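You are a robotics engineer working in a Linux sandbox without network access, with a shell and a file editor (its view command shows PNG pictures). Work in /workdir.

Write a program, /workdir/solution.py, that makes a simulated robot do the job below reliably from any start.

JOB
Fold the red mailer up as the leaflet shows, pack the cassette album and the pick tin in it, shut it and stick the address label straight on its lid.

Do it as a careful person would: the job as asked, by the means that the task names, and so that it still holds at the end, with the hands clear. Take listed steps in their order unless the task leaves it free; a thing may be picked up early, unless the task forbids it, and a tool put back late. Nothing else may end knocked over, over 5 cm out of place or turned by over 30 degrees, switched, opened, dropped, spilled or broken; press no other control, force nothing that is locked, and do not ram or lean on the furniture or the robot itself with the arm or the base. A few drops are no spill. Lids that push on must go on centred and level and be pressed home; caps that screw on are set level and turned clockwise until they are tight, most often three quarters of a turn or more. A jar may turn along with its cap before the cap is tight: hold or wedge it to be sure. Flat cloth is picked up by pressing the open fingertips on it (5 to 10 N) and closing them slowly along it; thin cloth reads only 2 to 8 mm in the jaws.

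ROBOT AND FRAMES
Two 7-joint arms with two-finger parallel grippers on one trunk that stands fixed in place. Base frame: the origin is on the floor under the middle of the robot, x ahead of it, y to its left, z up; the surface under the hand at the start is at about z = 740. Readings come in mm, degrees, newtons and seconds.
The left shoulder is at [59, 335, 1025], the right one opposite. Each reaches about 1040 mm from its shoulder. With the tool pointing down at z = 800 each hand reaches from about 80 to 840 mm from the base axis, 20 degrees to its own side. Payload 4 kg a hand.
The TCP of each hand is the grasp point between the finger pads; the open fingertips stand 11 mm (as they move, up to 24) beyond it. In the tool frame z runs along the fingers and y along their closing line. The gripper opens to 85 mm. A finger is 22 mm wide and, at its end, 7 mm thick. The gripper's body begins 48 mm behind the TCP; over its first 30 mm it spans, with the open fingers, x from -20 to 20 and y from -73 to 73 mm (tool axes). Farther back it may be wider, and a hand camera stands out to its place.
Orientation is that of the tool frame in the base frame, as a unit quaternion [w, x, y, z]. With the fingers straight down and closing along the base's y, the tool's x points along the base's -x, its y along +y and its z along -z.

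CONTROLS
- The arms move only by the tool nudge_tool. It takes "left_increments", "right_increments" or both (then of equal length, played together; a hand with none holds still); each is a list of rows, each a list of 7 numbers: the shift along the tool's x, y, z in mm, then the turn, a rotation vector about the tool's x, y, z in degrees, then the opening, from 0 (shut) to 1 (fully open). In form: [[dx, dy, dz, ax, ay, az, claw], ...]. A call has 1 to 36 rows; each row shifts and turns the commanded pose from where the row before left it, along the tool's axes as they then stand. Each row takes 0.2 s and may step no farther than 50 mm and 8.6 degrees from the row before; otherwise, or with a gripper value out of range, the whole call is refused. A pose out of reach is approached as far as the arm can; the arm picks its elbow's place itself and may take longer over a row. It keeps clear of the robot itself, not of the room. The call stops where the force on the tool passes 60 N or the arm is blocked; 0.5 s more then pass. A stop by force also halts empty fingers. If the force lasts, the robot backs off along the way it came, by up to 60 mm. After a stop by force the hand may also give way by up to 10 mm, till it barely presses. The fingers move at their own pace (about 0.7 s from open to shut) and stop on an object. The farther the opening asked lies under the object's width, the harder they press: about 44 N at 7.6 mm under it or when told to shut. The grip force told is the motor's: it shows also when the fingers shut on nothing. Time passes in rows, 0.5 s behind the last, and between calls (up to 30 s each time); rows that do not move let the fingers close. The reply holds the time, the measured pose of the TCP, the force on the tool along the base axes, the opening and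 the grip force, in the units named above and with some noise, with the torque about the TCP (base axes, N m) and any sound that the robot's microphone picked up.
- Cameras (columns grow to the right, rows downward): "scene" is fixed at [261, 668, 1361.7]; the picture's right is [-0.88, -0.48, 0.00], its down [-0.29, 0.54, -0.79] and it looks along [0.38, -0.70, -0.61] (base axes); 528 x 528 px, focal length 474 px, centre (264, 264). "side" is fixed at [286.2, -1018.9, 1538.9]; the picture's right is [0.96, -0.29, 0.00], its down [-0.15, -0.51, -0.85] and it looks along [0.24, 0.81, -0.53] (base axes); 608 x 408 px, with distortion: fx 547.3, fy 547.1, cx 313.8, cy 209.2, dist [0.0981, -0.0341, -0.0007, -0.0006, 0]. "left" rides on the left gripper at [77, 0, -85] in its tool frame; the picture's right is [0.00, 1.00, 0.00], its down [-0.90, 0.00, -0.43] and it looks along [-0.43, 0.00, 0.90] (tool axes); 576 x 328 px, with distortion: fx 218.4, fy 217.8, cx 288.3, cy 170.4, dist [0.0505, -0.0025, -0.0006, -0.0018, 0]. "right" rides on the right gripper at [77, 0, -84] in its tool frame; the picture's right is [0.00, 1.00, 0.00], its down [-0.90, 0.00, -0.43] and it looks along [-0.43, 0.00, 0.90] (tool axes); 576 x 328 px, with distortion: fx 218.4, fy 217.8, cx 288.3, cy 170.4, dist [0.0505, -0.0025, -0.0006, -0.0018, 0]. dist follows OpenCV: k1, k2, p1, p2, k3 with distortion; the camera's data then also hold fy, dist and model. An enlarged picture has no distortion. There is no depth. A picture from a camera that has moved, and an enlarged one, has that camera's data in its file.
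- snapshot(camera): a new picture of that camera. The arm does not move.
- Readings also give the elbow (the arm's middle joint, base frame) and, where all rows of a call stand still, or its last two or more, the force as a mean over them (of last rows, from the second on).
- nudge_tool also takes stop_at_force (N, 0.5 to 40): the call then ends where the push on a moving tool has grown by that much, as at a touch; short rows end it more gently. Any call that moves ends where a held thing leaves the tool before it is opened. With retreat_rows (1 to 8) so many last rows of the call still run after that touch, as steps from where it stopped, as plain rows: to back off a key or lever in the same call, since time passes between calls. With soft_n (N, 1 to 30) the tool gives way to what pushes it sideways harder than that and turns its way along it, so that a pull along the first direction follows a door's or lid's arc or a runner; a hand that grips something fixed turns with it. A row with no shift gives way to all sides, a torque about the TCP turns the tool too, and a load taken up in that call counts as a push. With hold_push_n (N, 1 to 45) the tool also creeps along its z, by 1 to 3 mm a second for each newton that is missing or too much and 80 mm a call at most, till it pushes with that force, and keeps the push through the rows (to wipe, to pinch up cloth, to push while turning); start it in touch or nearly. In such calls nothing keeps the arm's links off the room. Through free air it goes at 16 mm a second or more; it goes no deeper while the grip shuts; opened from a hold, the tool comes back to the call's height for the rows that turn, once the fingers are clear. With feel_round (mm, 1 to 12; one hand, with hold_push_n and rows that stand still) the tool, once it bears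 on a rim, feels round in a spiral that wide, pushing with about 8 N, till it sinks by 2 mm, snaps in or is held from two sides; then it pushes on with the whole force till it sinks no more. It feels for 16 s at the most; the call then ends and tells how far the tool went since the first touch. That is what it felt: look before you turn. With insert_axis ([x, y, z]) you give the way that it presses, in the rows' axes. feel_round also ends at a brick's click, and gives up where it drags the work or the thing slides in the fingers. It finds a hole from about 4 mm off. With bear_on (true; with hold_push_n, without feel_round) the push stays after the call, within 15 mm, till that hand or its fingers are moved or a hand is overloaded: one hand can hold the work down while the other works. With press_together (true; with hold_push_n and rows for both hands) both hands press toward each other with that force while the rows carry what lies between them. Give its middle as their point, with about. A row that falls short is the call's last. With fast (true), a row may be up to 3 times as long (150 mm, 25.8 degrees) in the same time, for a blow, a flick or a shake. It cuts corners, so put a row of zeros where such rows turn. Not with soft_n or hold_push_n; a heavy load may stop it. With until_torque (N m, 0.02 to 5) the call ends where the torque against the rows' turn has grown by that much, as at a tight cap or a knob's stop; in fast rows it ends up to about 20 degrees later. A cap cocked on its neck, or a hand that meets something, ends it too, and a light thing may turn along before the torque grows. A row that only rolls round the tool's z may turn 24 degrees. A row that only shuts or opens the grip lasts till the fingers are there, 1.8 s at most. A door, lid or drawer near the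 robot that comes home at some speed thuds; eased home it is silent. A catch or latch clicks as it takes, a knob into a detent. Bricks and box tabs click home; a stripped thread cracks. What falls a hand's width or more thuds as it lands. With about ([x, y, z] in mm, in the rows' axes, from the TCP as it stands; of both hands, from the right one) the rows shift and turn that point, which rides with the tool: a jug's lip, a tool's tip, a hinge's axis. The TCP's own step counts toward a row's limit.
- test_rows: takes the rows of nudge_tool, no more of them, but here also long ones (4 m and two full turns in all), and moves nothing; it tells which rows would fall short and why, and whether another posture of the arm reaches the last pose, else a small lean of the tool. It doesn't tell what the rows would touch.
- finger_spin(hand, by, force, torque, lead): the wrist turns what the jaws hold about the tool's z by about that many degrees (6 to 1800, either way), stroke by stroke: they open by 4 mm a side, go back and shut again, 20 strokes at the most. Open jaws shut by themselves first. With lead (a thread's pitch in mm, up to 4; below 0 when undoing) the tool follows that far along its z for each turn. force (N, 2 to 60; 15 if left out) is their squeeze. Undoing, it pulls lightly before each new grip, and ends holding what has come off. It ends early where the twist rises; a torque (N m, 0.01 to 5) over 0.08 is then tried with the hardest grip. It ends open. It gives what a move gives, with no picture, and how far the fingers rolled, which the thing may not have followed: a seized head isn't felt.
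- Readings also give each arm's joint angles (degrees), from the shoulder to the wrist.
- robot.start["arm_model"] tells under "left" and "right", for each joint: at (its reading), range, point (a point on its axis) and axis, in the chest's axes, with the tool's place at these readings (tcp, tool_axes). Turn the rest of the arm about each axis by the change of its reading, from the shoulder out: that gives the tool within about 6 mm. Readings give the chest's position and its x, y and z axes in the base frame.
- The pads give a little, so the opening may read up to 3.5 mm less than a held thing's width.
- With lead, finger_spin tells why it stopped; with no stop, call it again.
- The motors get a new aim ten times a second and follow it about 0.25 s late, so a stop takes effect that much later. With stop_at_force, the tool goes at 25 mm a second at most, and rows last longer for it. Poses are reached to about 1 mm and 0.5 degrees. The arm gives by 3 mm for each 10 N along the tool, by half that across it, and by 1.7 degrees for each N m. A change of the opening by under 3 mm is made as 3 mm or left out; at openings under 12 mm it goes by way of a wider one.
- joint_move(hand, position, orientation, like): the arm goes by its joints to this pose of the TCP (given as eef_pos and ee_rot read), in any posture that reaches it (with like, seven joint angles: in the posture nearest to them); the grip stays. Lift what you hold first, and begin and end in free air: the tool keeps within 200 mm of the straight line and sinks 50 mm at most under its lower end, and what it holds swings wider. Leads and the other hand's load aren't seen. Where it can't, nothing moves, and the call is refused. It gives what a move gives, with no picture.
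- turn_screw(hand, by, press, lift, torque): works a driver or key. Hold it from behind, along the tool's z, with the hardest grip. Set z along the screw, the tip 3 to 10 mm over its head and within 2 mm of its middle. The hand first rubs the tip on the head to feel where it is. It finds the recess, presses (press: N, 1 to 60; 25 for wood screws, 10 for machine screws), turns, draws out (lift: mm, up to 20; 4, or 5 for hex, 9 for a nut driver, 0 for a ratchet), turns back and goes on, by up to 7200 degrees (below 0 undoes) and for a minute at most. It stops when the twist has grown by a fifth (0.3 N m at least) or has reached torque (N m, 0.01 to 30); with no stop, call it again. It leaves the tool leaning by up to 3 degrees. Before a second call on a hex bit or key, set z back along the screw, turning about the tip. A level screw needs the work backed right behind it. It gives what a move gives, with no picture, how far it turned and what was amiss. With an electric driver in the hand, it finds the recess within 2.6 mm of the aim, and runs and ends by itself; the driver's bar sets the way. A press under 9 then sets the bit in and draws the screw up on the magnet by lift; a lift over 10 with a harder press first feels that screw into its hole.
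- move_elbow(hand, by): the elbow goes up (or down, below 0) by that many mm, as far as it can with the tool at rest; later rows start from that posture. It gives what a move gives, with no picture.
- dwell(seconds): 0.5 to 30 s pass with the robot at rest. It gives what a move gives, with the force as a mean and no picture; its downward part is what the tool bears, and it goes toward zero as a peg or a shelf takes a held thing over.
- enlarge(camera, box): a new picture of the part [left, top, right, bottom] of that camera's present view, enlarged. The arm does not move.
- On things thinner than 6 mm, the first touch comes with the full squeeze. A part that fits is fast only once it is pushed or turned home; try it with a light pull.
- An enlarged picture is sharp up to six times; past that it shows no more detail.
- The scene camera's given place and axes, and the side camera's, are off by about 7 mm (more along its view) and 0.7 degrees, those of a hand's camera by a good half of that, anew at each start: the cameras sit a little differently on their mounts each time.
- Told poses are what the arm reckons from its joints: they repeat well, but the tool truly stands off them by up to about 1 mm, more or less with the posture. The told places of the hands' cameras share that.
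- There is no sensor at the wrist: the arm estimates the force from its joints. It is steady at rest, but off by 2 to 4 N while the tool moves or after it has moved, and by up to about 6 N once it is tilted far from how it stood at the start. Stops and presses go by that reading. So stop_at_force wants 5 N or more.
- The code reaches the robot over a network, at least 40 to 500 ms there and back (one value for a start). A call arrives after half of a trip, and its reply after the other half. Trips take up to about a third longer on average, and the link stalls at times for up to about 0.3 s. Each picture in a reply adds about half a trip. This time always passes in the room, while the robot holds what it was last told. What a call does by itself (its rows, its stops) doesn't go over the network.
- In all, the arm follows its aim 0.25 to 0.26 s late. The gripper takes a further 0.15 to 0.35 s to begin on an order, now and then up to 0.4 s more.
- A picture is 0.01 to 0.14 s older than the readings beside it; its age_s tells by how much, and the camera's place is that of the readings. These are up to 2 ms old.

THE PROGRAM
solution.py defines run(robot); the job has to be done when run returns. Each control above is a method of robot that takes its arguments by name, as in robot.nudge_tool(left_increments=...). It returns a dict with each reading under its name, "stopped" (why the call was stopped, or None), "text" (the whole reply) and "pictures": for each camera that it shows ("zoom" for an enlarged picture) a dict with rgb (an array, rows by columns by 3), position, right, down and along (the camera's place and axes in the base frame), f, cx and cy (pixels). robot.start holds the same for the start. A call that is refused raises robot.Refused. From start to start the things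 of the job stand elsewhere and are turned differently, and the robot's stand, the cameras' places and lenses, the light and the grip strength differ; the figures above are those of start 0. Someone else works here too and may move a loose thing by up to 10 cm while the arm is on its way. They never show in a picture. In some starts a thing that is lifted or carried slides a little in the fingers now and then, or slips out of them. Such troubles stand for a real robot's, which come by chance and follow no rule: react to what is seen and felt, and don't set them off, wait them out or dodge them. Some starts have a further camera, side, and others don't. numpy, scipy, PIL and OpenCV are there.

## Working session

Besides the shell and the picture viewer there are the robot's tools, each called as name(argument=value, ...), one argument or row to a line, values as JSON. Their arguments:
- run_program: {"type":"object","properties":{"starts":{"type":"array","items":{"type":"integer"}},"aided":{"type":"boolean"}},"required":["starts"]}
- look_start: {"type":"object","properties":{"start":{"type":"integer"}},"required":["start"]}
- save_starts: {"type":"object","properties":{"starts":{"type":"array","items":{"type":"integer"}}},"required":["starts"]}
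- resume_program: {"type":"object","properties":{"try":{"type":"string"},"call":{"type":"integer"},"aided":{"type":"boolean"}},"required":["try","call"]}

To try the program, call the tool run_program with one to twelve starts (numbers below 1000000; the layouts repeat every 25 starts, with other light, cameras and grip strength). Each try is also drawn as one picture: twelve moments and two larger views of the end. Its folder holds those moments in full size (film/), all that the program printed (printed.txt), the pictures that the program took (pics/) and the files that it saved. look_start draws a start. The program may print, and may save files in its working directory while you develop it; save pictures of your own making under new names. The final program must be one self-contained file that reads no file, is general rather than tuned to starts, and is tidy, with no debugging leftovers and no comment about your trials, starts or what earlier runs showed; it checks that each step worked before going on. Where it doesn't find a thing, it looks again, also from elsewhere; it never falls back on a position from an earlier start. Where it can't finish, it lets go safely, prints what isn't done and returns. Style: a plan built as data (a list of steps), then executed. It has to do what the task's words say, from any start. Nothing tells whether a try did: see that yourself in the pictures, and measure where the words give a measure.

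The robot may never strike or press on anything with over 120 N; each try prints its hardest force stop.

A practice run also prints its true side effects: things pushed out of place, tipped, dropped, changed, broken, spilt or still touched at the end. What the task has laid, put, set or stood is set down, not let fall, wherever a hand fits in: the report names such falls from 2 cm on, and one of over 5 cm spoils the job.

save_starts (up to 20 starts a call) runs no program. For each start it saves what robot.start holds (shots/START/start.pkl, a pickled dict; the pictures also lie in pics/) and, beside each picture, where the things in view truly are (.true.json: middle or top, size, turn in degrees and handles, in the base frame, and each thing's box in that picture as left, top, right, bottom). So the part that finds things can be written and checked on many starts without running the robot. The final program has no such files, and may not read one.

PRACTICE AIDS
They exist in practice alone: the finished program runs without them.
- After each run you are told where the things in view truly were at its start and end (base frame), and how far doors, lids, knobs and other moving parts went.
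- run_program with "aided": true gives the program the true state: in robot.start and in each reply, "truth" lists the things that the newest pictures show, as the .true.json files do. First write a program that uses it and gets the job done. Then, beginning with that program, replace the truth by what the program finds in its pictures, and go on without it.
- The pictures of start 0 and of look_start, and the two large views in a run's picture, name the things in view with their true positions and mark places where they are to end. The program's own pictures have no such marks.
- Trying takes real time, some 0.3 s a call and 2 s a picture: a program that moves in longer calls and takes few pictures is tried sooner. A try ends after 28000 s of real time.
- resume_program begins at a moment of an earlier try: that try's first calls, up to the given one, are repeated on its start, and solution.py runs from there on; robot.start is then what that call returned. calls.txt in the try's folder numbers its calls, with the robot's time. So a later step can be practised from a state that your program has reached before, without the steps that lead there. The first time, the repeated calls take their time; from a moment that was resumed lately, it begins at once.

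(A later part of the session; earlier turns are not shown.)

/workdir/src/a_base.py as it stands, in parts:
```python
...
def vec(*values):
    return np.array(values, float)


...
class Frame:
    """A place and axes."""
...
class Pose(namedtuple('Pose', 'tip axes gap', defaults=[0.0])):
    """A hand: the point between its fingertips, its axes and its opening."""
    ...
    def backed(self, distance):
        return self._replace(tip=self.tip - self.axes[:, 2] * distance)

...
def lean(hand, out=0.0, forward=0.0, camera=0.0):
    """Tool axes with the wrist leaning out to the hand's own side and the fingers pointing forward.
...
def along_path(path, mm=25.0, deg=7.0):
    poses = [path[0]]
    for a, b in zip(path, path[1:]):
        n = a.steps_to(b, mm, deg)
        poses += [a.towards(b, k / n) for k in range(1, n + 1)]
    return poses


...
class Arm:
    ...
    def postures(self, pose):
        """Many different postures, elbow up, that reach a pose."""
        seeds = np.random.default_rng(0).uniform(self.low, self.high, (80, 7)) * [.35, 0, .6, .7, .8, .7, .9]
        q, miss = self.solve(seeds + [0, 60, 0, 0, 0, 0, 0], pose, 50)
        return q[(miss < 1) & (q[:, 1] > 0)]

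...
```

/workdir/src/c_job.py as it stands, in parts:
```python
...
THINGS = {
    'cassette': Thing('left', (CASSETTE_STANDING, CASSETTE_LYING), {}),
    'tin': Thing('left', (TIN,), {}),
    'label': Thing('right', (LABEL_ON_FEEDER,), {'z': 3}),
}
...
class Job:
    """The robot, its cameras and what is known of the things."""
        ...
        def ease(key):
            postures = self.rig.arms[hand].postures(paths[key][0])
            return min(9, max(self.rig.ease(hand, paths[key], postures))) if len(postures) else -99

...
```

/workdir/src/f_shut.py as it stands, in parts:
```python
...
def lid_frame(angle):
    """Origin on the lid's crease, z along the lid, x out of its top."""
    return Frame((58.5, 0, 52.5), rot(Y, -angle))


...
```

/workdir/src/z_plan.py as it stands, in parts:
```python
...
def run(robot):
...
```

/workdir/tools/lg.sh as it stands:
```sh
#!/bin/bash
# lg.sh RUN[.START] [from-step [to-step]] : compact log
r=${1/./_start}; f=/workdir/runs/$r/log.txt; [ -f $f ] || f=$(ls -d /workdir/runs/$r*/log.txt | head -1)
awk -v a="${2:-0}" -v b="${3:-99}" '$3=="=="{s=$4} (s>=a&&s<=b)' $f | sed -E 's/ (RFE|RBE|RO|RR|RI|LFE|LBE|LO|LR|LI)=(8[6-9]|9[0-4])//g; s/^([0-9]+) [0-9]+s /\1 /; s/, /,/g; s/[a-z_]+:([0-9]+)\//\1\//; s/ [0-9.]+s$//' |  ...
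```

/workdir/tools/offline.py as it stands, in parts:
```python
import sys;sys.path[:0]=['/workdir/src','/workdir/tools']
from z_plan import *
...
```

```bash
cd /workdir && for s in 4 7 9 10 18; do W=150 tools/lg.sh 080.$s 20 21 | grep -a "tuck_flap:164[3-7]\|press_lid:1659" | sed -E 's/ (FW|BW)=8[4-8]//g; s/tuck_flap://'; done; grep -a -c UNSETTLED runs/080_start*/log.txt | tr '\n' ' '; grep -a UNSETTLED runs/080_start*/log.txt | grep -a -v "1575" | cut -c1-120
cat > tools/st.py <<'E'
import sys,glob,pickle;sys.path[:0]=['/workdir/src','/workdir/tools']
from z_plan import *
np.set_printoptions(precision=1,suppress=True,linewidth=200)
class Fake:
    class Refused(Exception): pass
def load(run,index):
    d=pickle.load(open(f'/workdir/runs/{run.replace(".","_start")}/state{index:02d}.pkl','rb'))
    r=Fake();r.start=d['start'];job=Job(r);job.rig.reply=d['reply'];job.rig.told={h:Pose(*p) for h,p in d['told'].items()}
    job.__dict__.update({k:(Frame(*v[1:]) if isinstance(v,tuple) and v[0]=='Frame' else v) for k,v in d['rest'].items()})
    job.things={k:(THINGS[k].shapes[i],st) for k,(i,st) in d['things'].items()}
    return job
def best(job,hand,path,frame=None):
    path=[(frame or job.box)*p for p in path];q=job.rig.arms[hand].postures(path[0])
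    if not len(q): return -99,None
    e=job.rig.arms[hand].ease(q,along_path(path,50,12),np.array([[0,0,0,0.]]));return round(e.max(),1),q[e.argmax()].round()
E
python3 - <<'E'
import sys;sys.path.insert(0,'/workdir/tools')
from st import *
job=load('080.3',17);a=job.rig.arms['right'];print(a.low,a.high)
for x in (560,613,660):
  job.mailer['x']=x
  for out in (50,68,80,90,100):
    g=lambda angle,gap,o=0:lid_frame(angle)*Pose(vec(0,-32,96),lean('right',out,0,90),gap).backed(o)
    print(x,out,best(job,'right',[g(-40,70,130),g(-40,70)]),best(job,'right',[g(-40,70,60),g(-40,70),g(0,0)]),best(job,'right',[g(0,70,120),g(0,70)]))
E
```

```text
366 1643 r[-19,-10,86] F[1,2,4] e2 g0.0 T(558,-10,1) L=77 TF=90 LW=172 RW=101  
367 1645 l[-17,98,75] F[-1,-3,1] e1 g12.0 T(556,-6,2) L=78 TF=90 LW=103 RW=101  
368 1646 r[-26,-10,61] F[0,2,4] e1 g0.0 T(556,-6,2) L=92 TF=85 LW=103 RW=101  
369 1647 l[-34,200,104] F[-2,-2,2] e1 g12.0 T(556,-6,2) L=93 TF=84 LW=103 RW=101  
374 press_lid:1659 r[0,-100,150] F[-2,3,0] e0 g0.0 T(556,-6,2) L=96 RW=101  
378 1643 r[-20,-10,86] F[2,-3,1] e2 g0.0 T(564,-11,1) L=78 TF=91 LW=172 RW=101  
379 1645 l[-17,97,74] F[-1,-3,0] e1 g12.5 T(561,2,3) L=78 TF=91 LW=103 RW=101  
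380 1646 r[-26,-10,61] F[2,-1,3] e1 g0.0 T(561,2,3) L=92 TF=85 LW=103 RW=101  
381 1647 l[-34,200,104] F[-2,0,1] e0 g12.5 T(561,2,3) L=93 TF=85 LW=103 RW=101  
386 press_lid:1659 r[0,-100,151] F[-1,1,-1] e1 g0.0 T(561,2,3) LW=103 RW=101  
367 1643 r[-19,-9,86] F[2,-2,1] e2 g0.0 T(564,-10,3) L=77 TF=91 LW=172 RW=101  
368 1645 l[-17,101,75] F[-3,-3,7] e1 g11.9 T(562,-6,4) L=79 TF=91 LW=103 RW=101  
369 1646 r[-27,-10,60] F[0,-2,0] e1 g0.0 T(561,-6,3) L=93 TF=85 LW=103 RW=101  
370 1647 l[-35,200,104] F[-4,-3,6] e1 g11.9 T(561,-6,3) L=93 TF=84 LW=103 RW=101  
375 press_lid:1659 r[0,-100,150] F[0,-2,-2] e0 g0.0 T(561,-6,3) L=96 RW=101  
373 1643 r[-20,-10,85] F[2,-2,1] e1 g0.0 T(560,-11,1) L=76 TF=92 LW=172 RW=101  
374 1645 l[-17,98,75] F[6,2,-2] e1 g12.0 T(558,-8,1) L=77 TF=92 LW=103 RW=101  
375 1646 r[-27,-11,60] F[0,0,1] e1 g0.0 T(557,-8,1) L=92 TF=85 LW=103 RW=101  
376 1647 l[-34,200,104] F[2,1,-3] e1 g12.0 T(557,-8,1) L=92 TF=85 LW=103 RW=101  
381 press_lid:1659 r[0,-100,150] F[-1,-1,-2] e0 g0.0 T(557,-8,1) L=95 RW=101  
382 1643 r[-20,-10,85] F[2,1,5] e1 g0.0 T(563,-11,2) L=78 TF=91 LW=172 RW=101  
383 1645 l[-17,100,74] F[1,3,1] e0 g12.1 T(559,0,3) L=78 TF=91 LW=103 RW=101  
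384 1646 r[-26,-9,59] F[0,0,6] e1 g0.0 T(559,0,3) L=93 TF=84 LW=103 RW=101  
385 1647 l[-34,200,104] F[2,3,2] e0 g12.1 T(559,0,3) L=93 TF=84 LW=103 RW=101  
390 press_lid:1659 r[1,-101,150] F[-2,1,1] e1 g0.0 T(559,0,3) LW=103 RW=101  
runs/080_start0/log.txt:0 runs/080_start1/log.txt:4 runs/080_start10/log.txt:2 runs/080_start18/log.txt:2 runs/080_start2/log.txt:2 runs/080_start23/log.txt:6 runs/080_start3/log.txt:6 runs/080_start4/log.txt:2 runs/080_start5/log.txt:10 runs/080_start6/log.txt:6 runs/080_start7/log.txt:3 runs/080_start9/log.txt:2 runs/080_start1/log.txt:27 67s UNSETTLED left survey:995/<lambda>:1918
runs/080_start1/log.txt:29 69s UNSETTLED left survey:995/<lambda>:1918
runs/080_start1/log.txt:34 93s UNSETTLED left survey:995/<lambda>:1918
runs/080_start1/log.txt:36 96s UNSETTLED left survey:995/<lambda>:1918
runs/080_start5/log.txt:35 117s UNSETTLED left survey:995/<lambda>:1918
runs/080_start5/log.txt:37 119s UNSETTLED left survey:995/<lambda>:1918
runs/080_start5/log.txt:246 728s UNSETTLED left lay_cassette:1456/<lambda>:1918
runs/080_start5/log.txt:248 730s UNSETTLED left lay_cassette:1456/<lambda>:1918
runs/080_start7/log.txt:294 734s UNSETTLED left pack:1514/<lambda>:1918
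[-175. -126. -175.    2. -175. -117. -175.] [175. 126. 175. 145. 175. 117. 175.]
560 50 (-99, None) (-99, None) (np.float64(30.0), array([  1.,  43.,  12.,  77., -59.,  80., 120.]))
560 68 (-99, None) (np.float64(22.7), array([-13.,  88., -49.,  25., -20.,  94.,  64.])) (np.float64(30.0), array([-10.,  54.,   4.,  79., -68.,  86., 135.]))
560 80 (np.float64(28.6), array([-26.,  90., -53.,  37., -23.,  88.,  70.])) (np.float64(30.0), array([-23.,  88., -52.,  45., -27.,  79.,  73.])) (np.float64(30.0), array([-27.,  67., -23.,  76., 124., -78., -44.]))
560 90 (np.float64(30.0), array([-30.,  88., -41.,  52., 138., -82., -95.])) (np.float64(30.0), array([-16.,  82., -18.,  57., 112., -87., -85.])) (np.float64(30.0), array([-29.,  77., -27.,  72., 123., -82., -40.]))
560 100 (np.float64(30.0), array([-30.,  89., -32.,  62., -58.,  82., 100.])) (np.float64(30.0), array([-21.,  86., -25.,  65., 109., -82., -75.])) (np.float64(30.0), array([-31.,  88., -33.,  66., 125., -86., -39.]))
613 50 (-99, None) (-99, None) (np.float64(30.0), array([  0.,  50.,  12.,  63., -59.,  84., 114.]))
613 68 (-99, None) (-99, None) (np.float64(30.0), array([-18.,  61., -13.,  64., 124., -80., -57.]))
613 80 (-99, None) (np.float64(13.4), array([ -7.,  92.,   6.,  15., -84., 102.,  69.])) (np.float64(30.0), array([-23.,  71., -20.,  62., 122., -83., -51.]))
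613 90 (np.float64(24.2), array([-22.,  94., -38.,  29., -46.,  92.,  76.])) (np.float64(29.7), array([-16.,  90., -28.,  37., -59.,  87.,  82.])) (np.float64(30.0), array([-25.,  81., -25.,  57., 122., -87., -48.]))
613 100 (np.float64(26.7), array([-23.,  92., -25.,  45., -66.,  90.,  92.])) (np.float64(30.0), array([-16.,  89., -21.,  49., 106., -86., -85.])) (np.float64(27.0), array([-26.,  92., -34.,  51., 125., -90., -48.]))
660 50 (-99, None) (-99, None) (np.float64(30.0), array([ -4.,  57.,   1.,  47., 129., -85., -76.]))
660 68 (-99, None) (-99, None) (np.float64(30.0), array([-15.,  67., -11.,  49., 123., -85., -65.]))
660 80 (-99, None) (-99, None) (np.float64(30.0), array([-21.,  78., -25.,  46., -53.,  86., 119.]))
660 90 (-99, None) (-99, None) (np.float64(30.0), array([-25.,  89., -41.,  40., 136., -86., -61.]))
660 100 (np.float64(17.1), array([ -14.,   98.,   -0.,   23.,   87., -100., -101.])) (np.float64(20.7), array([-10.,  96., -12.,  28.,  97., -92., -98.])) (np.float64(19.8), array([-20.,  96., -29.,  31., 118., -97., -57.]))
```

```bash
cd /workdir && cat > tools/jumps.py <<'E'
import pickle,glob,numpy as np,sys,re
for f in sorted(glob.glob(f'/workdir/runs/{sys.argv[1]}_start*/shots.pkl')):
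    shots,fits=pickle.load(open(f,'rb'));last={};out=[]
    steps=[(int(l.split()[0]),l.split()[3]) for l in open(f.replace('shots.pkl','log.txt')) if ' == ' in l]
    step=lambda n:[s for c,s in steps if c<=n][-1]
    for s in shots:
        for k in s['fresh']:
            if k.startswith('red mailer'): continue
            t=s['T'][k];c=np.array(t['centre'][:2]);y=t.get('yaw',0);n=int(step(s['n']))
            own={'cassette album':14,'pick tin':16,'address label':22}.get(k,99)<=n
            if k in last and not own and (np.linalg.norm(c-last[k][0])>2.5 or abs(y-last[k][1])>2.5): out.append(f"{k}@{last[k][2]}-{s['n']}(step {step(last[k][2])}-{n}) {(c-last[k][0]).round()} {y-last[k][1]:.0f}")
            last[k]=(c,y,s['n'])
    if out: print(f.split('/')[-2],out)
E
python3 tools/jumps.py 080; W=170 tools/lg.sh 080.1 1 3 | sed -E 's/ (LFE|RFE)=-1[0-9]//g' | tail -42
```

```text
080_start0 ['pick tin@123-131(step 4-5) [ 12. -69.] -25', 'address label@135-148(step 5-6) [ 6. -3.] -7']
080_start18 ['pick tin@130-138(step 4-5) [ 11. -78.] -14', 'pick tin@184-192(step 8-9) [0. 7.] 0', 'pick tin@196-209(step 9-10) [3. 0.] 2']
080_start23 ['address label@129-142(step 5-6) [37.  8.] -15', 'label feeder@68-232(step 1-14) [40. -4.] -15']
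080_start5 ['pick tin@132-140(step 4-5) [  2. -80.] 9', 'pick tin@180-188(step 8-9) [ 0. 24.] 0']
112   FIT10 raise_front_wall:1108 MAILER x=492.8(-0.2) y=-31.0(-0.0) yaw=1.2(+0.2) FW=95.6(+7.9).2(-0.4).7(-0.9) m=0.98 n=698
113 == 3 lift the lid off the table
115 swing left [-26,26,4,111,116,-86,-104] 
119   FIT11 lift_lid:1167 MAILER x=491.4(-1.6) y=-31.5(-0.5) yaw=1.3(+0.3) m=0.80 n=454
120 lift_lid:1168 r[-34,0,8] F[1,1,1] e0 g0.0 T(493,-31,1) FW=88  
121 lift_lid:1169 r[-34,0,-6] F[1,2,2] e1 g0.0 T(489,-31,1 z5 t25) FW=87  
122 lift_lid:1170 l[147,91,78] F[-3,-3,2] e0 g56.4 T(489,-31,1 z5 t25) FW=87  
123 lift_lid:1171 l[147,91,78] F[-3,-5,2] e0 g1.1 T(454,-25,-8 z-11 t25) FW=87  
123 FAILED the lid's wing is not in the fingers ['lift_lid:1173']
124 1082/let_go:973 l[147,91,77] F[-3,-5,2] e0 g13.2 T(454,-25,-8 z-11 t25) FW=87  
125 1082/feel:845 l[132,173,171] F[-3,-3,2] e1 g13.2 T(454,-25,-8 z-11 t25) FW=87  
126 1082/let_go:973 r[-33,0,-7] F[0,1,2] e1 g11.9 T(452,-25,-8 z-13 t26) FW=87  
127 1082/feel:845 r[-74,0,133] F[1,2,0] e0 g11.9 T(449,-25,-9) FW=87  
129 swing left [-39,8,-23,106,-39,58,-137] 
133   FIT12 start_over:1083 MAILER x=449.4(+0.4) y=-25.4(-0.4) yaw=-9.2(-0.2) m=0.92 n=554
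135 swing left [-56,39,-94,91,-148,-88,-28] 
139   FIT13 start_over:1083 MAILER x=448.3(-0.7) y=-24.4(+0.6) yaw=-9.3(-0.3) m=0.90 n=594
140 1083/drag_blank:1062 l[19,113,16] F[-1,-2,1] e1 g0.0 r[19,-113,16] F[2,0,0] e1 g0.0 T(449,-25,-9)  
141 1083/drag_blank:1063 l[20,113,3] F[-5,0,16] e7 g0.0 r[20,-113,1] F[1,0,13] e6 g0.0 T(449,-25,-9 z0 t2)  
142 1083/drag_blank:1066 l[43,114,2] F[-8,0,12] e7 g0.0 r[80,-107,3] F[-5,1,13] e7 g0.0 T(487,-32,0)  
143 1083/drag_blank:1068 l[20,113,16] F[-2,-1,-1] e0 g0.0 r[19,-113,16] F[0,3,0] e1 g0.0 T(488,-32,0)  
144 1083/drag_blank:1069 l[20,126,104] F[-2,-2,-1] e1 g0.0 r[20,-127,103] F[1,2,-2] e0 g0.0 T(488,-32,0) FW=87  
148   FIT14 start_over:1083 MAILER x=487.6(-0.4) y=-32.1(-0.1) yaw=-0.3(-0.3) m=0.98 n=688
150 swing left [-28,27,1,110,118,-87,-104] 
154   FIT15 lift_lid:1167 MAILER x=486.6(-1.4) y=-31.9(+0.1) yaw=-0.2(-0.2) m=0.80 n=445
155 lift_lid:1168 r[-34,0,9] F[2,0,0] e0 g0.0 T(488,-32,0) FW=87  
156 lift_lid:1169 r[-33,0,-9] F[1,2,1] e0 g0.0 T(485,-32,0 z3 t25) FW=87  
157 lift_lid:1170 l[147,90,75] F[-4,-1,2] e1 g56.4 T(485,-32,0 z3 t25) FW=87  
158 lift_lid:1171 l[147,91,76] F[-3,-1,1] e0 g0.8 T(451,-26,-10 z-13 t25) FW=87  
158 FAILED the lid's wing is not in the fingers ['lift_lid:1173']
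159 1082/let_go:973 l[147,90,76] F[-3,-1,1] e0 g12.7 T(451,-26,-10 z-13 t25) FW=87  
160 1082/feel:845 l[133,173,169] F[-2,-2,1] e1 g12.7 T(450,-26,-10 z-13 t25) FW=87  
161 1082/let_go:973 r[-32,0,-9] F[1,2,1] e0 g11.9 T(449,-25,-10 z-14 t26) FW=87  
162 1082/feel:845 r[-74,0,131] F[0,1,0] e0 g11.9 T(445,-25,-11) FW=87  
164 swing left [-38,8,-21,107,-40,58,-136] 
168   FIT16 start_over:1083 MAILER x=444.9(-0.1) y=-25.0(-0.0) yaw=-11.1(-0.1) m=0.91 n=548
170 swing left [-56,40,-95,91,-147,-89,-28] 
174   FIT17 start_over:1083 MAILER x=444.0(-1.0) y=-24.3(+0.7) yaw=-11.2(-0.2) m=0.89 n=590
175 1083/drag_blank:1062 l[20,113,15] F[-3,1,0] e1 g0.0 r[20,-113,16] F[0,2,0] e0 g0.0 T(445,-25,-11)  
176 1083/drag_blank:1063 l[20,113,2] F[-4,1,16] e6 g0.0 r[19,-113,-2] F[1,1,5] e2 g0.0 T(444,-25,-11) RO=-11  
177 1083/drag_blank:1066 l[41,114,3] F[-4,0,3] e0 g0.0 r[44,-112,0] F[-3,0,5] e0 g0.0 T(447,-25,-13) RO=-12 stopped in row 16 (right hand): the arm was bl
177 END failed at 3 lift the lid off the table: stopped in row 16 (right hand): the arm was blocked; the commanded pose is now the measured one T(447,-25,-13) RFE
```

```bash
cd /workdir && for s in 0 2 3 4 5 6 7 9 10 18 23; do echo -n "$s: "; W=400 tools/lg.sh 080.$s 3 5 | grep -a -v "FIT\|swing\|==" | sed -E 's/.* T\(([^)]*)\).*(BW=[-0-9]+).*/\1 \2/; s/.* T\(([^)]*)\).*/\1/' | sed -n '1p;2p;3p;4p;5p;6p;7p;9p;11p;12p;14p' | tr '\n' '|'; echo; done; W=170 tools/lg.sh 080.0 11 11 | head -16 | sed -E 's/ (FW|BW)=8[4-8]//g'
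```

```text
0: 495,-1,2|491,0,1 z6 t25|492,0,1 z6 t24|475,1,-3 z-2 t24|475,2,-3 z-1 t22|475,1,-4 z0 t2 BW=20|476,1,-4 BW=72|478,2,-3 BW=38|475,2,0 BW=48|475,2,0 BW=48|475,2,0 BW=85|
2: 495,-60,2|492,-60,2 z6 t26|492,-60,2 z6 t26|485,-60,1 z3 t25|484,-59,0 z3 t23|486,-59,0 BW=27|486,-59,0 BW=93|486,-59,0 BW=48|485,-58,2 BW=55|486,-58,2 BW=55|486,-58,2 BW=85|
3: 543,10,2|540,10,1 z5 t25|540,10,1 z5 t25|516,11,-5 z-6 t25|515,11,-5 z-5 t23|515,11,-6 z-1 t4 BW=17|515,12,-6 BW=56|516,12,-5 BW=29|517,9,5 BW=46|119 FAILED the back wall does not stay up ['raise_back_wall:1186']|516,7,10 BW=93|
4: 494,-72,1|489,-72,1 z5 t26|489,-72,1 z5 t25|475,-71,-3 z-2 t24 BW=-3|474,-70,-3 z-1 t22|475,-70,-4 z0 t3 BW=20|475,-70,-4 BW=70|475,-70,-4 BW=34|475,-70,-2 BW=51|475,-70,-2 BW=51|475,-70,-2 BW=84|
5: 543,-100,1|540,-101,1 z6 t25|540,-101,1 z5 t25|529,-101,-2 z0 t24|530,-100,-2 z2 t22|530,-100,-2 z0 t5 BW=18|530,-100,-2 BW=92|530,-100,-2 BW=48|531,-100,2 BW=54|531,-100,2 BW=54|531,-100,2 BW=85|
6: 545,-31,1|543,-31,1 z7 t27|543,-31,1 z7 t26|543,-32,1 z7 t25|543,-31,1 z6 t23|545,-31,1 BW=30|545,-31,1 BW=99|545,-31,1 BW=50|546,-30,1 BW=55|546,-30,1 BW=55|546,-30,1 BW=84|
7: 493,-40,1|489,-40,1 z5 t26|489,-40,1 z5 t25|470,-38,-4 z-4 t24|470,-37,-4 z-2 t22|467,-37,-6 BW=21|467,-36,-6 BW=56|467,-36,-6 BW=24|473,-41,-1 BW=47|472,-41,-1 BW=47|471,-41,-1 BW=84|
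9: 497,-71,2|493,-71,2 z7 t25|493,-71,2 z7 t25|478,-70,-2 z0 t24|477,-70,-2 z1 t22|478,-70,-3 BW=24|479,-70,-3 BW=89|479,-70,-3 BW=45|478,-70,-1 BW=101|478,-70,0 BW=54|479,-70,0 BW=85|
10: 493,0,1|489,0,1 z5 t25|489,0,1 z5 t25|479,1,-2 z0 t24 BW=-3|478,2,-2 z1 t22|479,1,-3 z0 t3 BW=21|479,2,-3 BW=93|480,2,-3 BW=47|480,2,1 BW=54|480,2,1 BW=54|479,3,1 BW=85|
18: 494,1,1|489,2,1 z5 t25|489,2,1 z5 t25|474,3,-3 z-2 t24|474,3,-3 z-1 t23|474,3,-4 z0 t2 BW=21|475,3,-4 BW=71|475,3,-4 BW=34|475,3,2 BW=50|475,3,2 BW=50|475,3,2 BW=85|
23: 544,-32,1|541,-32,1 z6 t27|541,-32,1 z6 t27|540,-32,1 z6 t25|540,-30,1 z5 t24|541,-30,1 BW=30|541,-30,1 BW=98|542,-29,1 BW=50|542,-29,1 BW=55|542,-29,1 BW=55|542,-29,1 BW=84|
207 == 11 fold and lock the left wall
209 swing left [-14,12,6,102,139,-74,20] 
211 fold_side:1280 l[-14,209,-41] F[1,0,0] e0 g41.0 T(475,3,0)  
212 fold_side:1281 l[-8,116,71] F[1,10,2] e6 g42.9 T(476,-1,0) LFE=96 LBE=96 LW=28 LO=67 LR=8 LI=8  
213 fold_side:1282 l[-8,78,35] F[-4,8,18] e10 g43.7 T(476,-1,0) LFE=96 LBE=96 LW=149 LO=78 LI=78  
214 fold_side:1283 l[-8,75,15] F[0,7,15] e8 g39.8 T(476,-1,0) LFE=95 LR=13 LI=124  
215 fold_side:1285 l[-8,79,14] F[0,-4,11] e10 g37.4 T(475,2,0) LR=4 LI=136  
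217 fold_side:1286 l[-10,81,71] F[-1,1,-1] e1 g35.5 T(474,3,0) LW=72 LO=78 LR=6  
218 fold_side:1289 l[-10,81,71] F[-1,1,-1] e1 g35.5 T(474,3,0) LW=71 LO=78 LR=6  
219 fold_side:1290 l[-10,82,43] F[0,1,5] e2 g35.5 T(474,3,0) LW=70 LO=77 LR=9 LI=111  
220 fold_side:1291 l[-11,82,59] F[0,1,-1] e1 g35.5 T(474,3,0) LW=70 LO=63 LR=7 LI=99  
221 fold_side:1289 l[4,82,71] F[1,0,0] e1 g35.5 T(474,3,0) LW=70 LO=63 LR=7 LI=99  
222 fold_side:1290 l[5,81,43] F[0,0,5] e2 g35.5 T(474,3,0) LW=70 LO=62 LR=8 LI=110  
223 fold_side:1291 l[4,83,59] F[0,0,-1] e1 g35.5 T(474,3,0) LW=70 LO=61 LR=8 LI=100  
224 fold_side:1289 l[-20,82,71] F[0,0,0] e0 g35.5 T(474,3,0) LW=70 LO=61 LR=8 LI=100  
225 fold_side:1290 l[-20,81,43] F[0,1,6] e2 g35.5 T(474,3,0) LW=70 LO=60 LR=8 LI=111  
```

```bash
cd /workdir && wc -l src/*.py && cat src/a_base.py
```

```text
  388 src/a_base.py
  383 src/b_see.py
  226 src/c_job.py
  325 src/d_fold.py
  202 src/e_pack.py
  144 src/f_shut.py
  131 src/g_label.py
   61 src/z_plan.py
 1860 total
"""Folds the red mailer, packs the cassette and the tin, shuts the lid and sticks the label on it.

Lengths are in mm, angles in degrees.  The mailer's own frame has its origin under the middle of
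its floor, u toward the lid, v to the left and z up.
"""
import re
from collections import namedtuple

import cv2
import numpy as np
from scipy.spatial import cKDTree
from scipy.spatial.transform import Rotation

X, Y, Z = np.eye(3)
TABLE = 740.0
SIDE = {'left': 1, 'right': -1}
OTHER = {'left': 'right', 'right': 'left'}


class Failed(Exception):
    """A step did not work."""


# ---------------------------------------------------------------------------------------------
# Geometry
# ---------------------------------------------------------------------------------------------

def vec(*values):
    return np.array(values, float)


def unit(v):
    return np.asarray(v, float) / np.linalg.norm(v)


def skew(v):
    return np.array([[0, -v[2], v[1]], [v[2], 0, -v[0]], [-v[1], v[0], 0]], float)


def rot(axis, degrees):
    k, a = skew(axis), np.radians(degrees)
    return np.eye(3) + np.sin(a) * k + (1 - np.cos(a)) * k @ k


def turn_between(a, b):
    """Rotation vector, in the axes of a, that turns a into b."""
    return Rotation.from_matrix(a.T @ b).as_rotvec(degrees=True)


def turned(rotvec):
    return Rotation.from_rotvec(rotvec, degrees=True).as_matrix()


def wrap(degrees, period=360):
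    return (degrees + period / 2) % period - period / 2


def aim(z, x):
    """Tool axes from the direction of the fingers and of the camera's side."""
    return np.column_stack([x, np.cross(z, x), z])


class Frame:
    """A place and axes."""

    def __init__(self, origin=(0, 0, 0), axes=np.eye(3)):
        self.origin, self.axes = np.asarray(origin, float), axes

    def __call__(self, points):
        return np.asarray(points, float) @ self.axes.T + self.origin

    def __mul__(self, other):
        if isinstance(other, Frame):
            return Frame(self(other.origin), self.axes @ other.axes)
        return Pose(self(other.tip), self.axes @ other.axes, other.gap)

    @property
    def yaw(self):
        return np.degrees(np.arctan2(self.axes[1, 0], self.axes[0, 0]))

    def local(self, points):
        return (np.asarray(points, float) - self.origin) @ self.axes


def on_table(x, y, yaw=0.0):
    return Frame((x, y, TABLE), rot(Z, yaw))


def hinge(point, axis, degrees):
    axes = rot(axis, degrees)
    return Frame(point - axes @ point, axes)


# ---------------------------------------------------------------------------------------------
# The hands and arms
# ---------------------------------------------------------------------------------------------

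DOWN = aim(-Z, -X)
CAMERA = vec(77, 0, -85)
FINGERTIP = np.array([[a * 11, b * 7, 0] for a in (1, -1) for b in (1, -1)]
                     + [[a * 8, b * 13, -6.5] for a in (1, -1) for b in (1, -1)], float)


def finger_length(gap):
    """How far the fingertips stand beyond the TCP at this opening."""
    return np.sqrt(57.5 ** 2 - (gap / 2 - 5.6) ** 2) - 33.0


class Pose(namedtuple('Pose', 'tip axes gap', defaults=[0.0])):
    """A hand: the point between its fingertips, its axes and its opening."""

    @property
    def tcp(self):
        return self.tip - self.axes[:, 2] * finger_length(self.gap)

    def moved(self, *shift):
        return self._replace(tip=self.tip + vec(*shift))

    def backed(self, distance):
        return self._replace(tip=self.tip - self.axes[:, 2] * distance)

    def opened(self, gap):
        return self._replace(gap=gap)

    def jaws(self, gap):
        """Only the fingers move."""
        return self.opened(gap).backed(finger_length(self.gap) - finger_length(gap))

    def at_height(self, z):
        return self.moved(0, 0, max(0, z - self.tip[2]))

    def towards(self, other, t):
        return Pose(self.tip + (other.tip - self.tip) * t,
                    self.axes @ turned(turn_between(self.axes, other.axes) * t),
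                    self.gap + (other.gap - self.gap) * t)

    def steps_to(self, other, mm, deg):
        far = max(np.linalg.norm(other.tcp - self.tcp) / mm,
                  np.linalg.norm(turn_between(self.axes, other.axes)) / deg)
        return max(1, int(np.ceil(far - 1e-6)))


def lean(hand, out=0.0, forward=0.0, camera=0.0):
    """Tool axes with the wrist leaning out to the hand's own side and the fingers pointing forward.

    The camera is on the robot's side at camera = 0 and on the inner side at 90.
    """
    s = SIDE[hand]
    return rot(Y, -forward) @ rot(X, -s * out) @ rot(Z, s * camera) @ DOWN


def touching(axes, point, direction):
    """Shut fingers that just touch a surface at a point, pushing in a direction."""
    return Pose(point - direction * max(FINGERTIP @ axes.T @ direction), axes)


def watching(point, axes, distance, gap=85.0):
    """A hand whose camera has a point in the middle of its free view."""
    ray = rot(Y, -12) @ Z
    return Pose(point - axes @ (CAMERA + distance * ray - finger_length(gap) * Z), axes, gap)


def hand_balls(pose):
    """Balls (x, y, z, radius) that enclose a hand and its wrist."""
    half = pose.gap / 2
    balls = [(x, s * (half + 5), z, 9) for s in (1, -1) for x in (-5, 5) for z in (-7, -18, -29, -40)]
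    balls += [(x, s * y, z, r) for s in (1, -1) for x in (-6, 6) for y, z, r in
              ((half + 8, -52, 15), (half * 0.7 + 22, -66, 15), (half * 0.5 + 37, -80, 15),
               (half * 0.25 + 50, -92, 15), (half * 0.4 + 12, -78, 15), (40, -106, 18))]
    balls += [(0, 0, -102, 26), (0, 0, -130, 42), (-38, 0, -130, 26), (45, 0, -140, 26),
              (78, 0, -120, 26), (55, -22, -185, 28), (55, 22, -185, 28)]
    balls += [(0, 0, z, 48) for z in range(-170, -340, -40)]
    balls = np.array(balls, float)
    return np.column_stack([Frame(pose.tip, pose.axes)(balls[:, :3]), balls[:, 3]])


def along_path(path, mm=25.0, deg=7.0):
    poses = [path[0]]
    for a, b in zip(path, path[1:]):
        n = a.steps_to(b, mm, deg)
        poses += [a.towards(b, k / n) for k in range(1, n + 1)]
    return poses


def sweep(path):
    return np.array([hand_balls(pose) for pose in along_path(path)])


class Room:
    """Points on the things, and balls round the other arm, that a hand has to keep clear of."""

    def __init__(self, points, balls=((0, 0, 0, 0),)):
        self.tree, self.balls = cKDTree(np.vstack([[(0, 0, 0)], *points])), np.array(balls, float)

    def clearance(self, balls):
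        things = self.tree.query(balls[..., :3], distance_upper_bound=150)[0]
        arm = np.linalg.norm(balls[..., None, :3] - self.balls[:, :3], axis=-1) - self.balls[:, 3]
        return (np.minimum(things, arm.min(-1)) - balls[..., 3]).min(-1)

    def route(self, start, end):
        """The lowest way between two poses that is free."""
        def crowding(path):
            return np.sum(np.maximum(0, 25 - self.clearance(sweep(path))) ** 3) + 300 * len(along_path(path))

        heights = [max(start.tip[2], end.tip[2]), TABLE + 130, TABLE + 200, TABLE + 270]
        return min([[start, end]] + [[start, start.at_height(z), end.at_height(z), end] for z in heights], key=crowding)


class Arm:
    """Kinematics of one arm, for many postures at once."""

    def __init__(self, hand, start):
        model = start['arm_model'][hand]
        chest = Frame(start['chest position'], np.array(start['chest axes']).T)
        self.side = SIDE[hand]
        self.zero = np.array(model['at'])
        self.low, self.high = np.array(model['range']).T
        self.points = chest(model['point'])
        self.axes = np.array([chest.axes @ unit(a) for a in model['axis']])
        self.tool = chest * Frame(model['tcp'], np.array(model['tool_axes']).T)

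    def forward(self, q):
        """TCP, tool axes, joint places and joint axes."""
        angles = np.radians(q - self.zero)[:, :, None, None]
        r, t = np.tile(np.eye(3), (len(q), 1, 1)), np.zeros((len(q), 3))
        places, axes = [], []
        for i, (point, axis) in enumerate(zip(self.points, self.axes)):
            places.append(r @ point + t)
            axes.append(r @ axis)
            k = skew(axis)
            r = r @ (np.eye(3) + np.sin(angles[:, i]) * k + (1 - np.cos(angles[:, i])) * (k @ k))
            t = places[-1] - r @ point
        return r @ self.tool.origin + t, r @ self.tool.axes, np.stack(places, 1), np.stack(axes, 1)

    def solve(self, q, pose, rounds):
        """Postures near q that reach a pose, and by how much each misses it."""
        goal = pose.tcp
        for _ in range(rounds):
            tcp, r, places, axes = self.forward(q)
            error = np.hstack([(goal - tcp) / 300,
                               Rotation.from_matrix(pose.axes @ r.transpose(0, 2, 1)).as_rotvec()])
            jac = np.concatenate([np.cross(axes, tcp[:, None] - places) / 300, axes], 2)
            normal = jac.transpose(0, 2, 1) @ jac + 1e-3 * np.eye(6)
            step = (jac @ np.linalg.solve(normal, error[..., None]))[..., 0]
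            step /= np.maximum(1, np.abs(step).max(1, keepdims=True) / 0.3)
            q = np.clip(q + np.degrees(step), self.low, self.high)
        return q, np.linalg.norm(error, axis=1) * 300

    def postures(self, pose):
        """Many different postures, elbow up, that reach a pose."""
        seeds = np.random.default_rng(0).uniform(self.low, self.high, (80, 7)) * [.35, 0, .6, .7, .8, .7, .9]
        q, miss = self.solve(seeds + [0, 60, 0, 0, 0, 0, 0], pose, 50)
        return q[(miss < 1) & (q[:, 1] > 0)]

    def links(self, q):
        """Points along the upper arm and the forearm."""
        places = self.forward(q)[2]
        t = np.linspace(0, 1, 7)[None, :, None]
        return np.concatenate([places[:, a, None] * (1 - t) + places[:, b, None] * t
                               for a, b in ((1, 3), (3, 5))], 1)

    def ease(self, q, poses, other):
        """How easily each posture follows the poses: about the degrees that its joints have to spare."""
        worst = np.full(len(q), 30.0)
        for pose in poses:
            q, miss = self.solve(q, pose, 4)
            links = self.links(q)
            elbow = links[:, 6]
            apart = np.linalg.norm(links[:, 4:, None] - other[:, :3], axis=3) - other[:, 3] - 48
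            worst = np.min([worst, np.minimum(q - self.low, self.high - q).min(1), np.abs(q[:, 5]) + 5,
                            (elbow[:, 2] - TABLE - 140) / 5, 33 - 3 * miss, 5 + apart.min((1, 2)) / 3,
                            (780 - elbow[:, 1] * self.side) / 4,
                            (elbow[:, 1] * self.side + np.maximum(elbow[:, 0] - 100, 0)) / 5], axis=0)
        return worst


class Rig:
    """The robot, moved by poses of its fingertips."""

    def __init__(self, robot):
        self.robot = robot
        self.reply = robot.start
        self.arms = {hand: Arm(hand, robot.start) for hand in SIDE}
        self.told = {hand: self.measured(hand) for hand in SIDE}
        self.heard = ''

    def note(self, reply):
        self.reply = reply
        self.heard += reply['text']
        return reply

    def gap(self, hand):
        return self.reply[hand + '_finger_gap']

    def force(self, hand):
        return np.array(self.reply[hand + '_ft_force'])

    def joints(self, hand):
        return np.array([self.reply[hand + '_joint angles']], float)

    def measured(self, hand, gap=None):
        gap = np.clip(self.gap(hand), 0, 85) if gap is None else gap
        w, x, y, z = self.reply[hand + '_ee_rot']
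        axes = Rotation.from_quat([x, y, z, w]).as_matrix()
        return Pose(self.reply[hand + '_eef_pos'] + axes[:, 2] * finger_length(gap), axes, gap)

    def balls(self, hand):
        links = self.arms[hand].links(self.joints(hand))[0]
        return np.vstack([hand_balls(self.measured(hand)), np.column_stack([links, np.full(len(links), 58)])])

    def wait(self, seconds):
        self.note(self.robot.dwell(seconds=seconds))

    def rows(self, goals, mm, deg):
        """Poses of both hands, row by row, from where they are through the goals."""
        rows, now = [], self.told
        for goal in goals:
            n = max(now[hand].steps_to(goal[hand], mm, deg) for hand in SIDE)
            rows += [{hand: now[hand].towards(goal[hand], k / n) for hand in SIDE} for k in range(1, n + 1)]
            now = goal
        return rows

    def increments(self, hand, rows):
        """The rows as the robot takes them: it rounds shifts to 0.1 mm, so each makes up for the one before."""
        poses = [self.told[hand]] + [row[hand] for row in rows]
        at, increments = poses[0].tcp, []
        for a, b in zip(poses, poses[1:]):
            shift = np.round(a.axes.T @ (b.tcp - at), 1)
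            at = at + a.axes @ shift
            increments.append([*shift.tolist(), *turn_between(a.axes, b.axes).tolist(), float(np.clip(b.gap / 85, 0, 1))])
        return increments

    def move(self, paths, mm=40.0, deg=8.0, carrying=False, **options):
        """Moves the hands in step along their paths.  Returns why they were stopped, if they were."""
        goals = [{hand: paths[hand][min(i, len(paths[hand]) - 1)] if hand in paths else self.told[hand]
                  for hand in SIDE} for i in range(max(map(len, paths.values())))]
        rows, hands = self.rows(goals, mm, deg), list(paths)
        for _ in range(30):
            part = rows[:36]
            sent = {hand + '_increments': self.increments(hand, part) for hand in hands}
            stopped = self.note(self.robot.nudge_tool(**sent, **options))['stopped']
            if not stopped:
                self.told, rows = dict(part[-1]), rows[36:]
                if not rows:
                    break
                continue
            row = re.search(r'row (\d+)', stopped)
            done = min(int(row.group(1)), len(part)) if row else 1
            self.told = {hand: self.measured(hand, part[done - 1][hand].gap) for hand in SIDE}
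            if carrying or 'left the tool' not in stopped:
                break
            rows, hands = self.rows(rows[done - 1:done], min(mm, 8), deg) + rows[done:], list(SIDE)
        return stopped

    def swing(self, hand, pose, postures):
        """Goes to a pose by the joints, in the first posture that there is a way to; both ends must be high up."""
        x, y, z, w = Rotation.from_matrix(pose.axes).as_quat().tolist()
        pose = pose.opened(self.told[hand].gap)
        for posture in postures:
            try:
                self.note(self.robot.joint_move(hand=hand, position=pose.tcp.tolist(), orientation=[w, x, y, z],
                                                like=posture.tolist()))
            except self.robot.Refused:
                continue
            self.told[hand] = pose
            self.settle(hand)
            return

    def settle(self, hand):
        """Whether a free hand is where it was told to be.  If not, its next move starts from where it is."""
        told = self.told[hand]
        for last in (False, True):
            if told.steps_to(self.measured(hand, told.gap), 2.0, 1.5) == 1:
                return True
            if not last:
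                self.wait(0.6)
        self.told[hand] = self.measured(hand, told.gap)
        return False

    def home(self, hand, axes=None, gap=None):
        """A pose high up on the hand's own side."""
        axes = lean(hand, 15) if axes is None else axes
        tip = vec(440, SIDE[hand] * 330, TABLE + 310) + axes[:, 2] * [170, 110, 0]
        return Pose(tip, axes, self.told[hand].gap if gap is None else gap)

    def ease(self, hand, path, postures=None):
        postures = self.joints(hand) if postures is None else postures
        return self.arms[hand].ease(postures, along_path(path, 50, 12), self.balls(OTHER[hand]))
```

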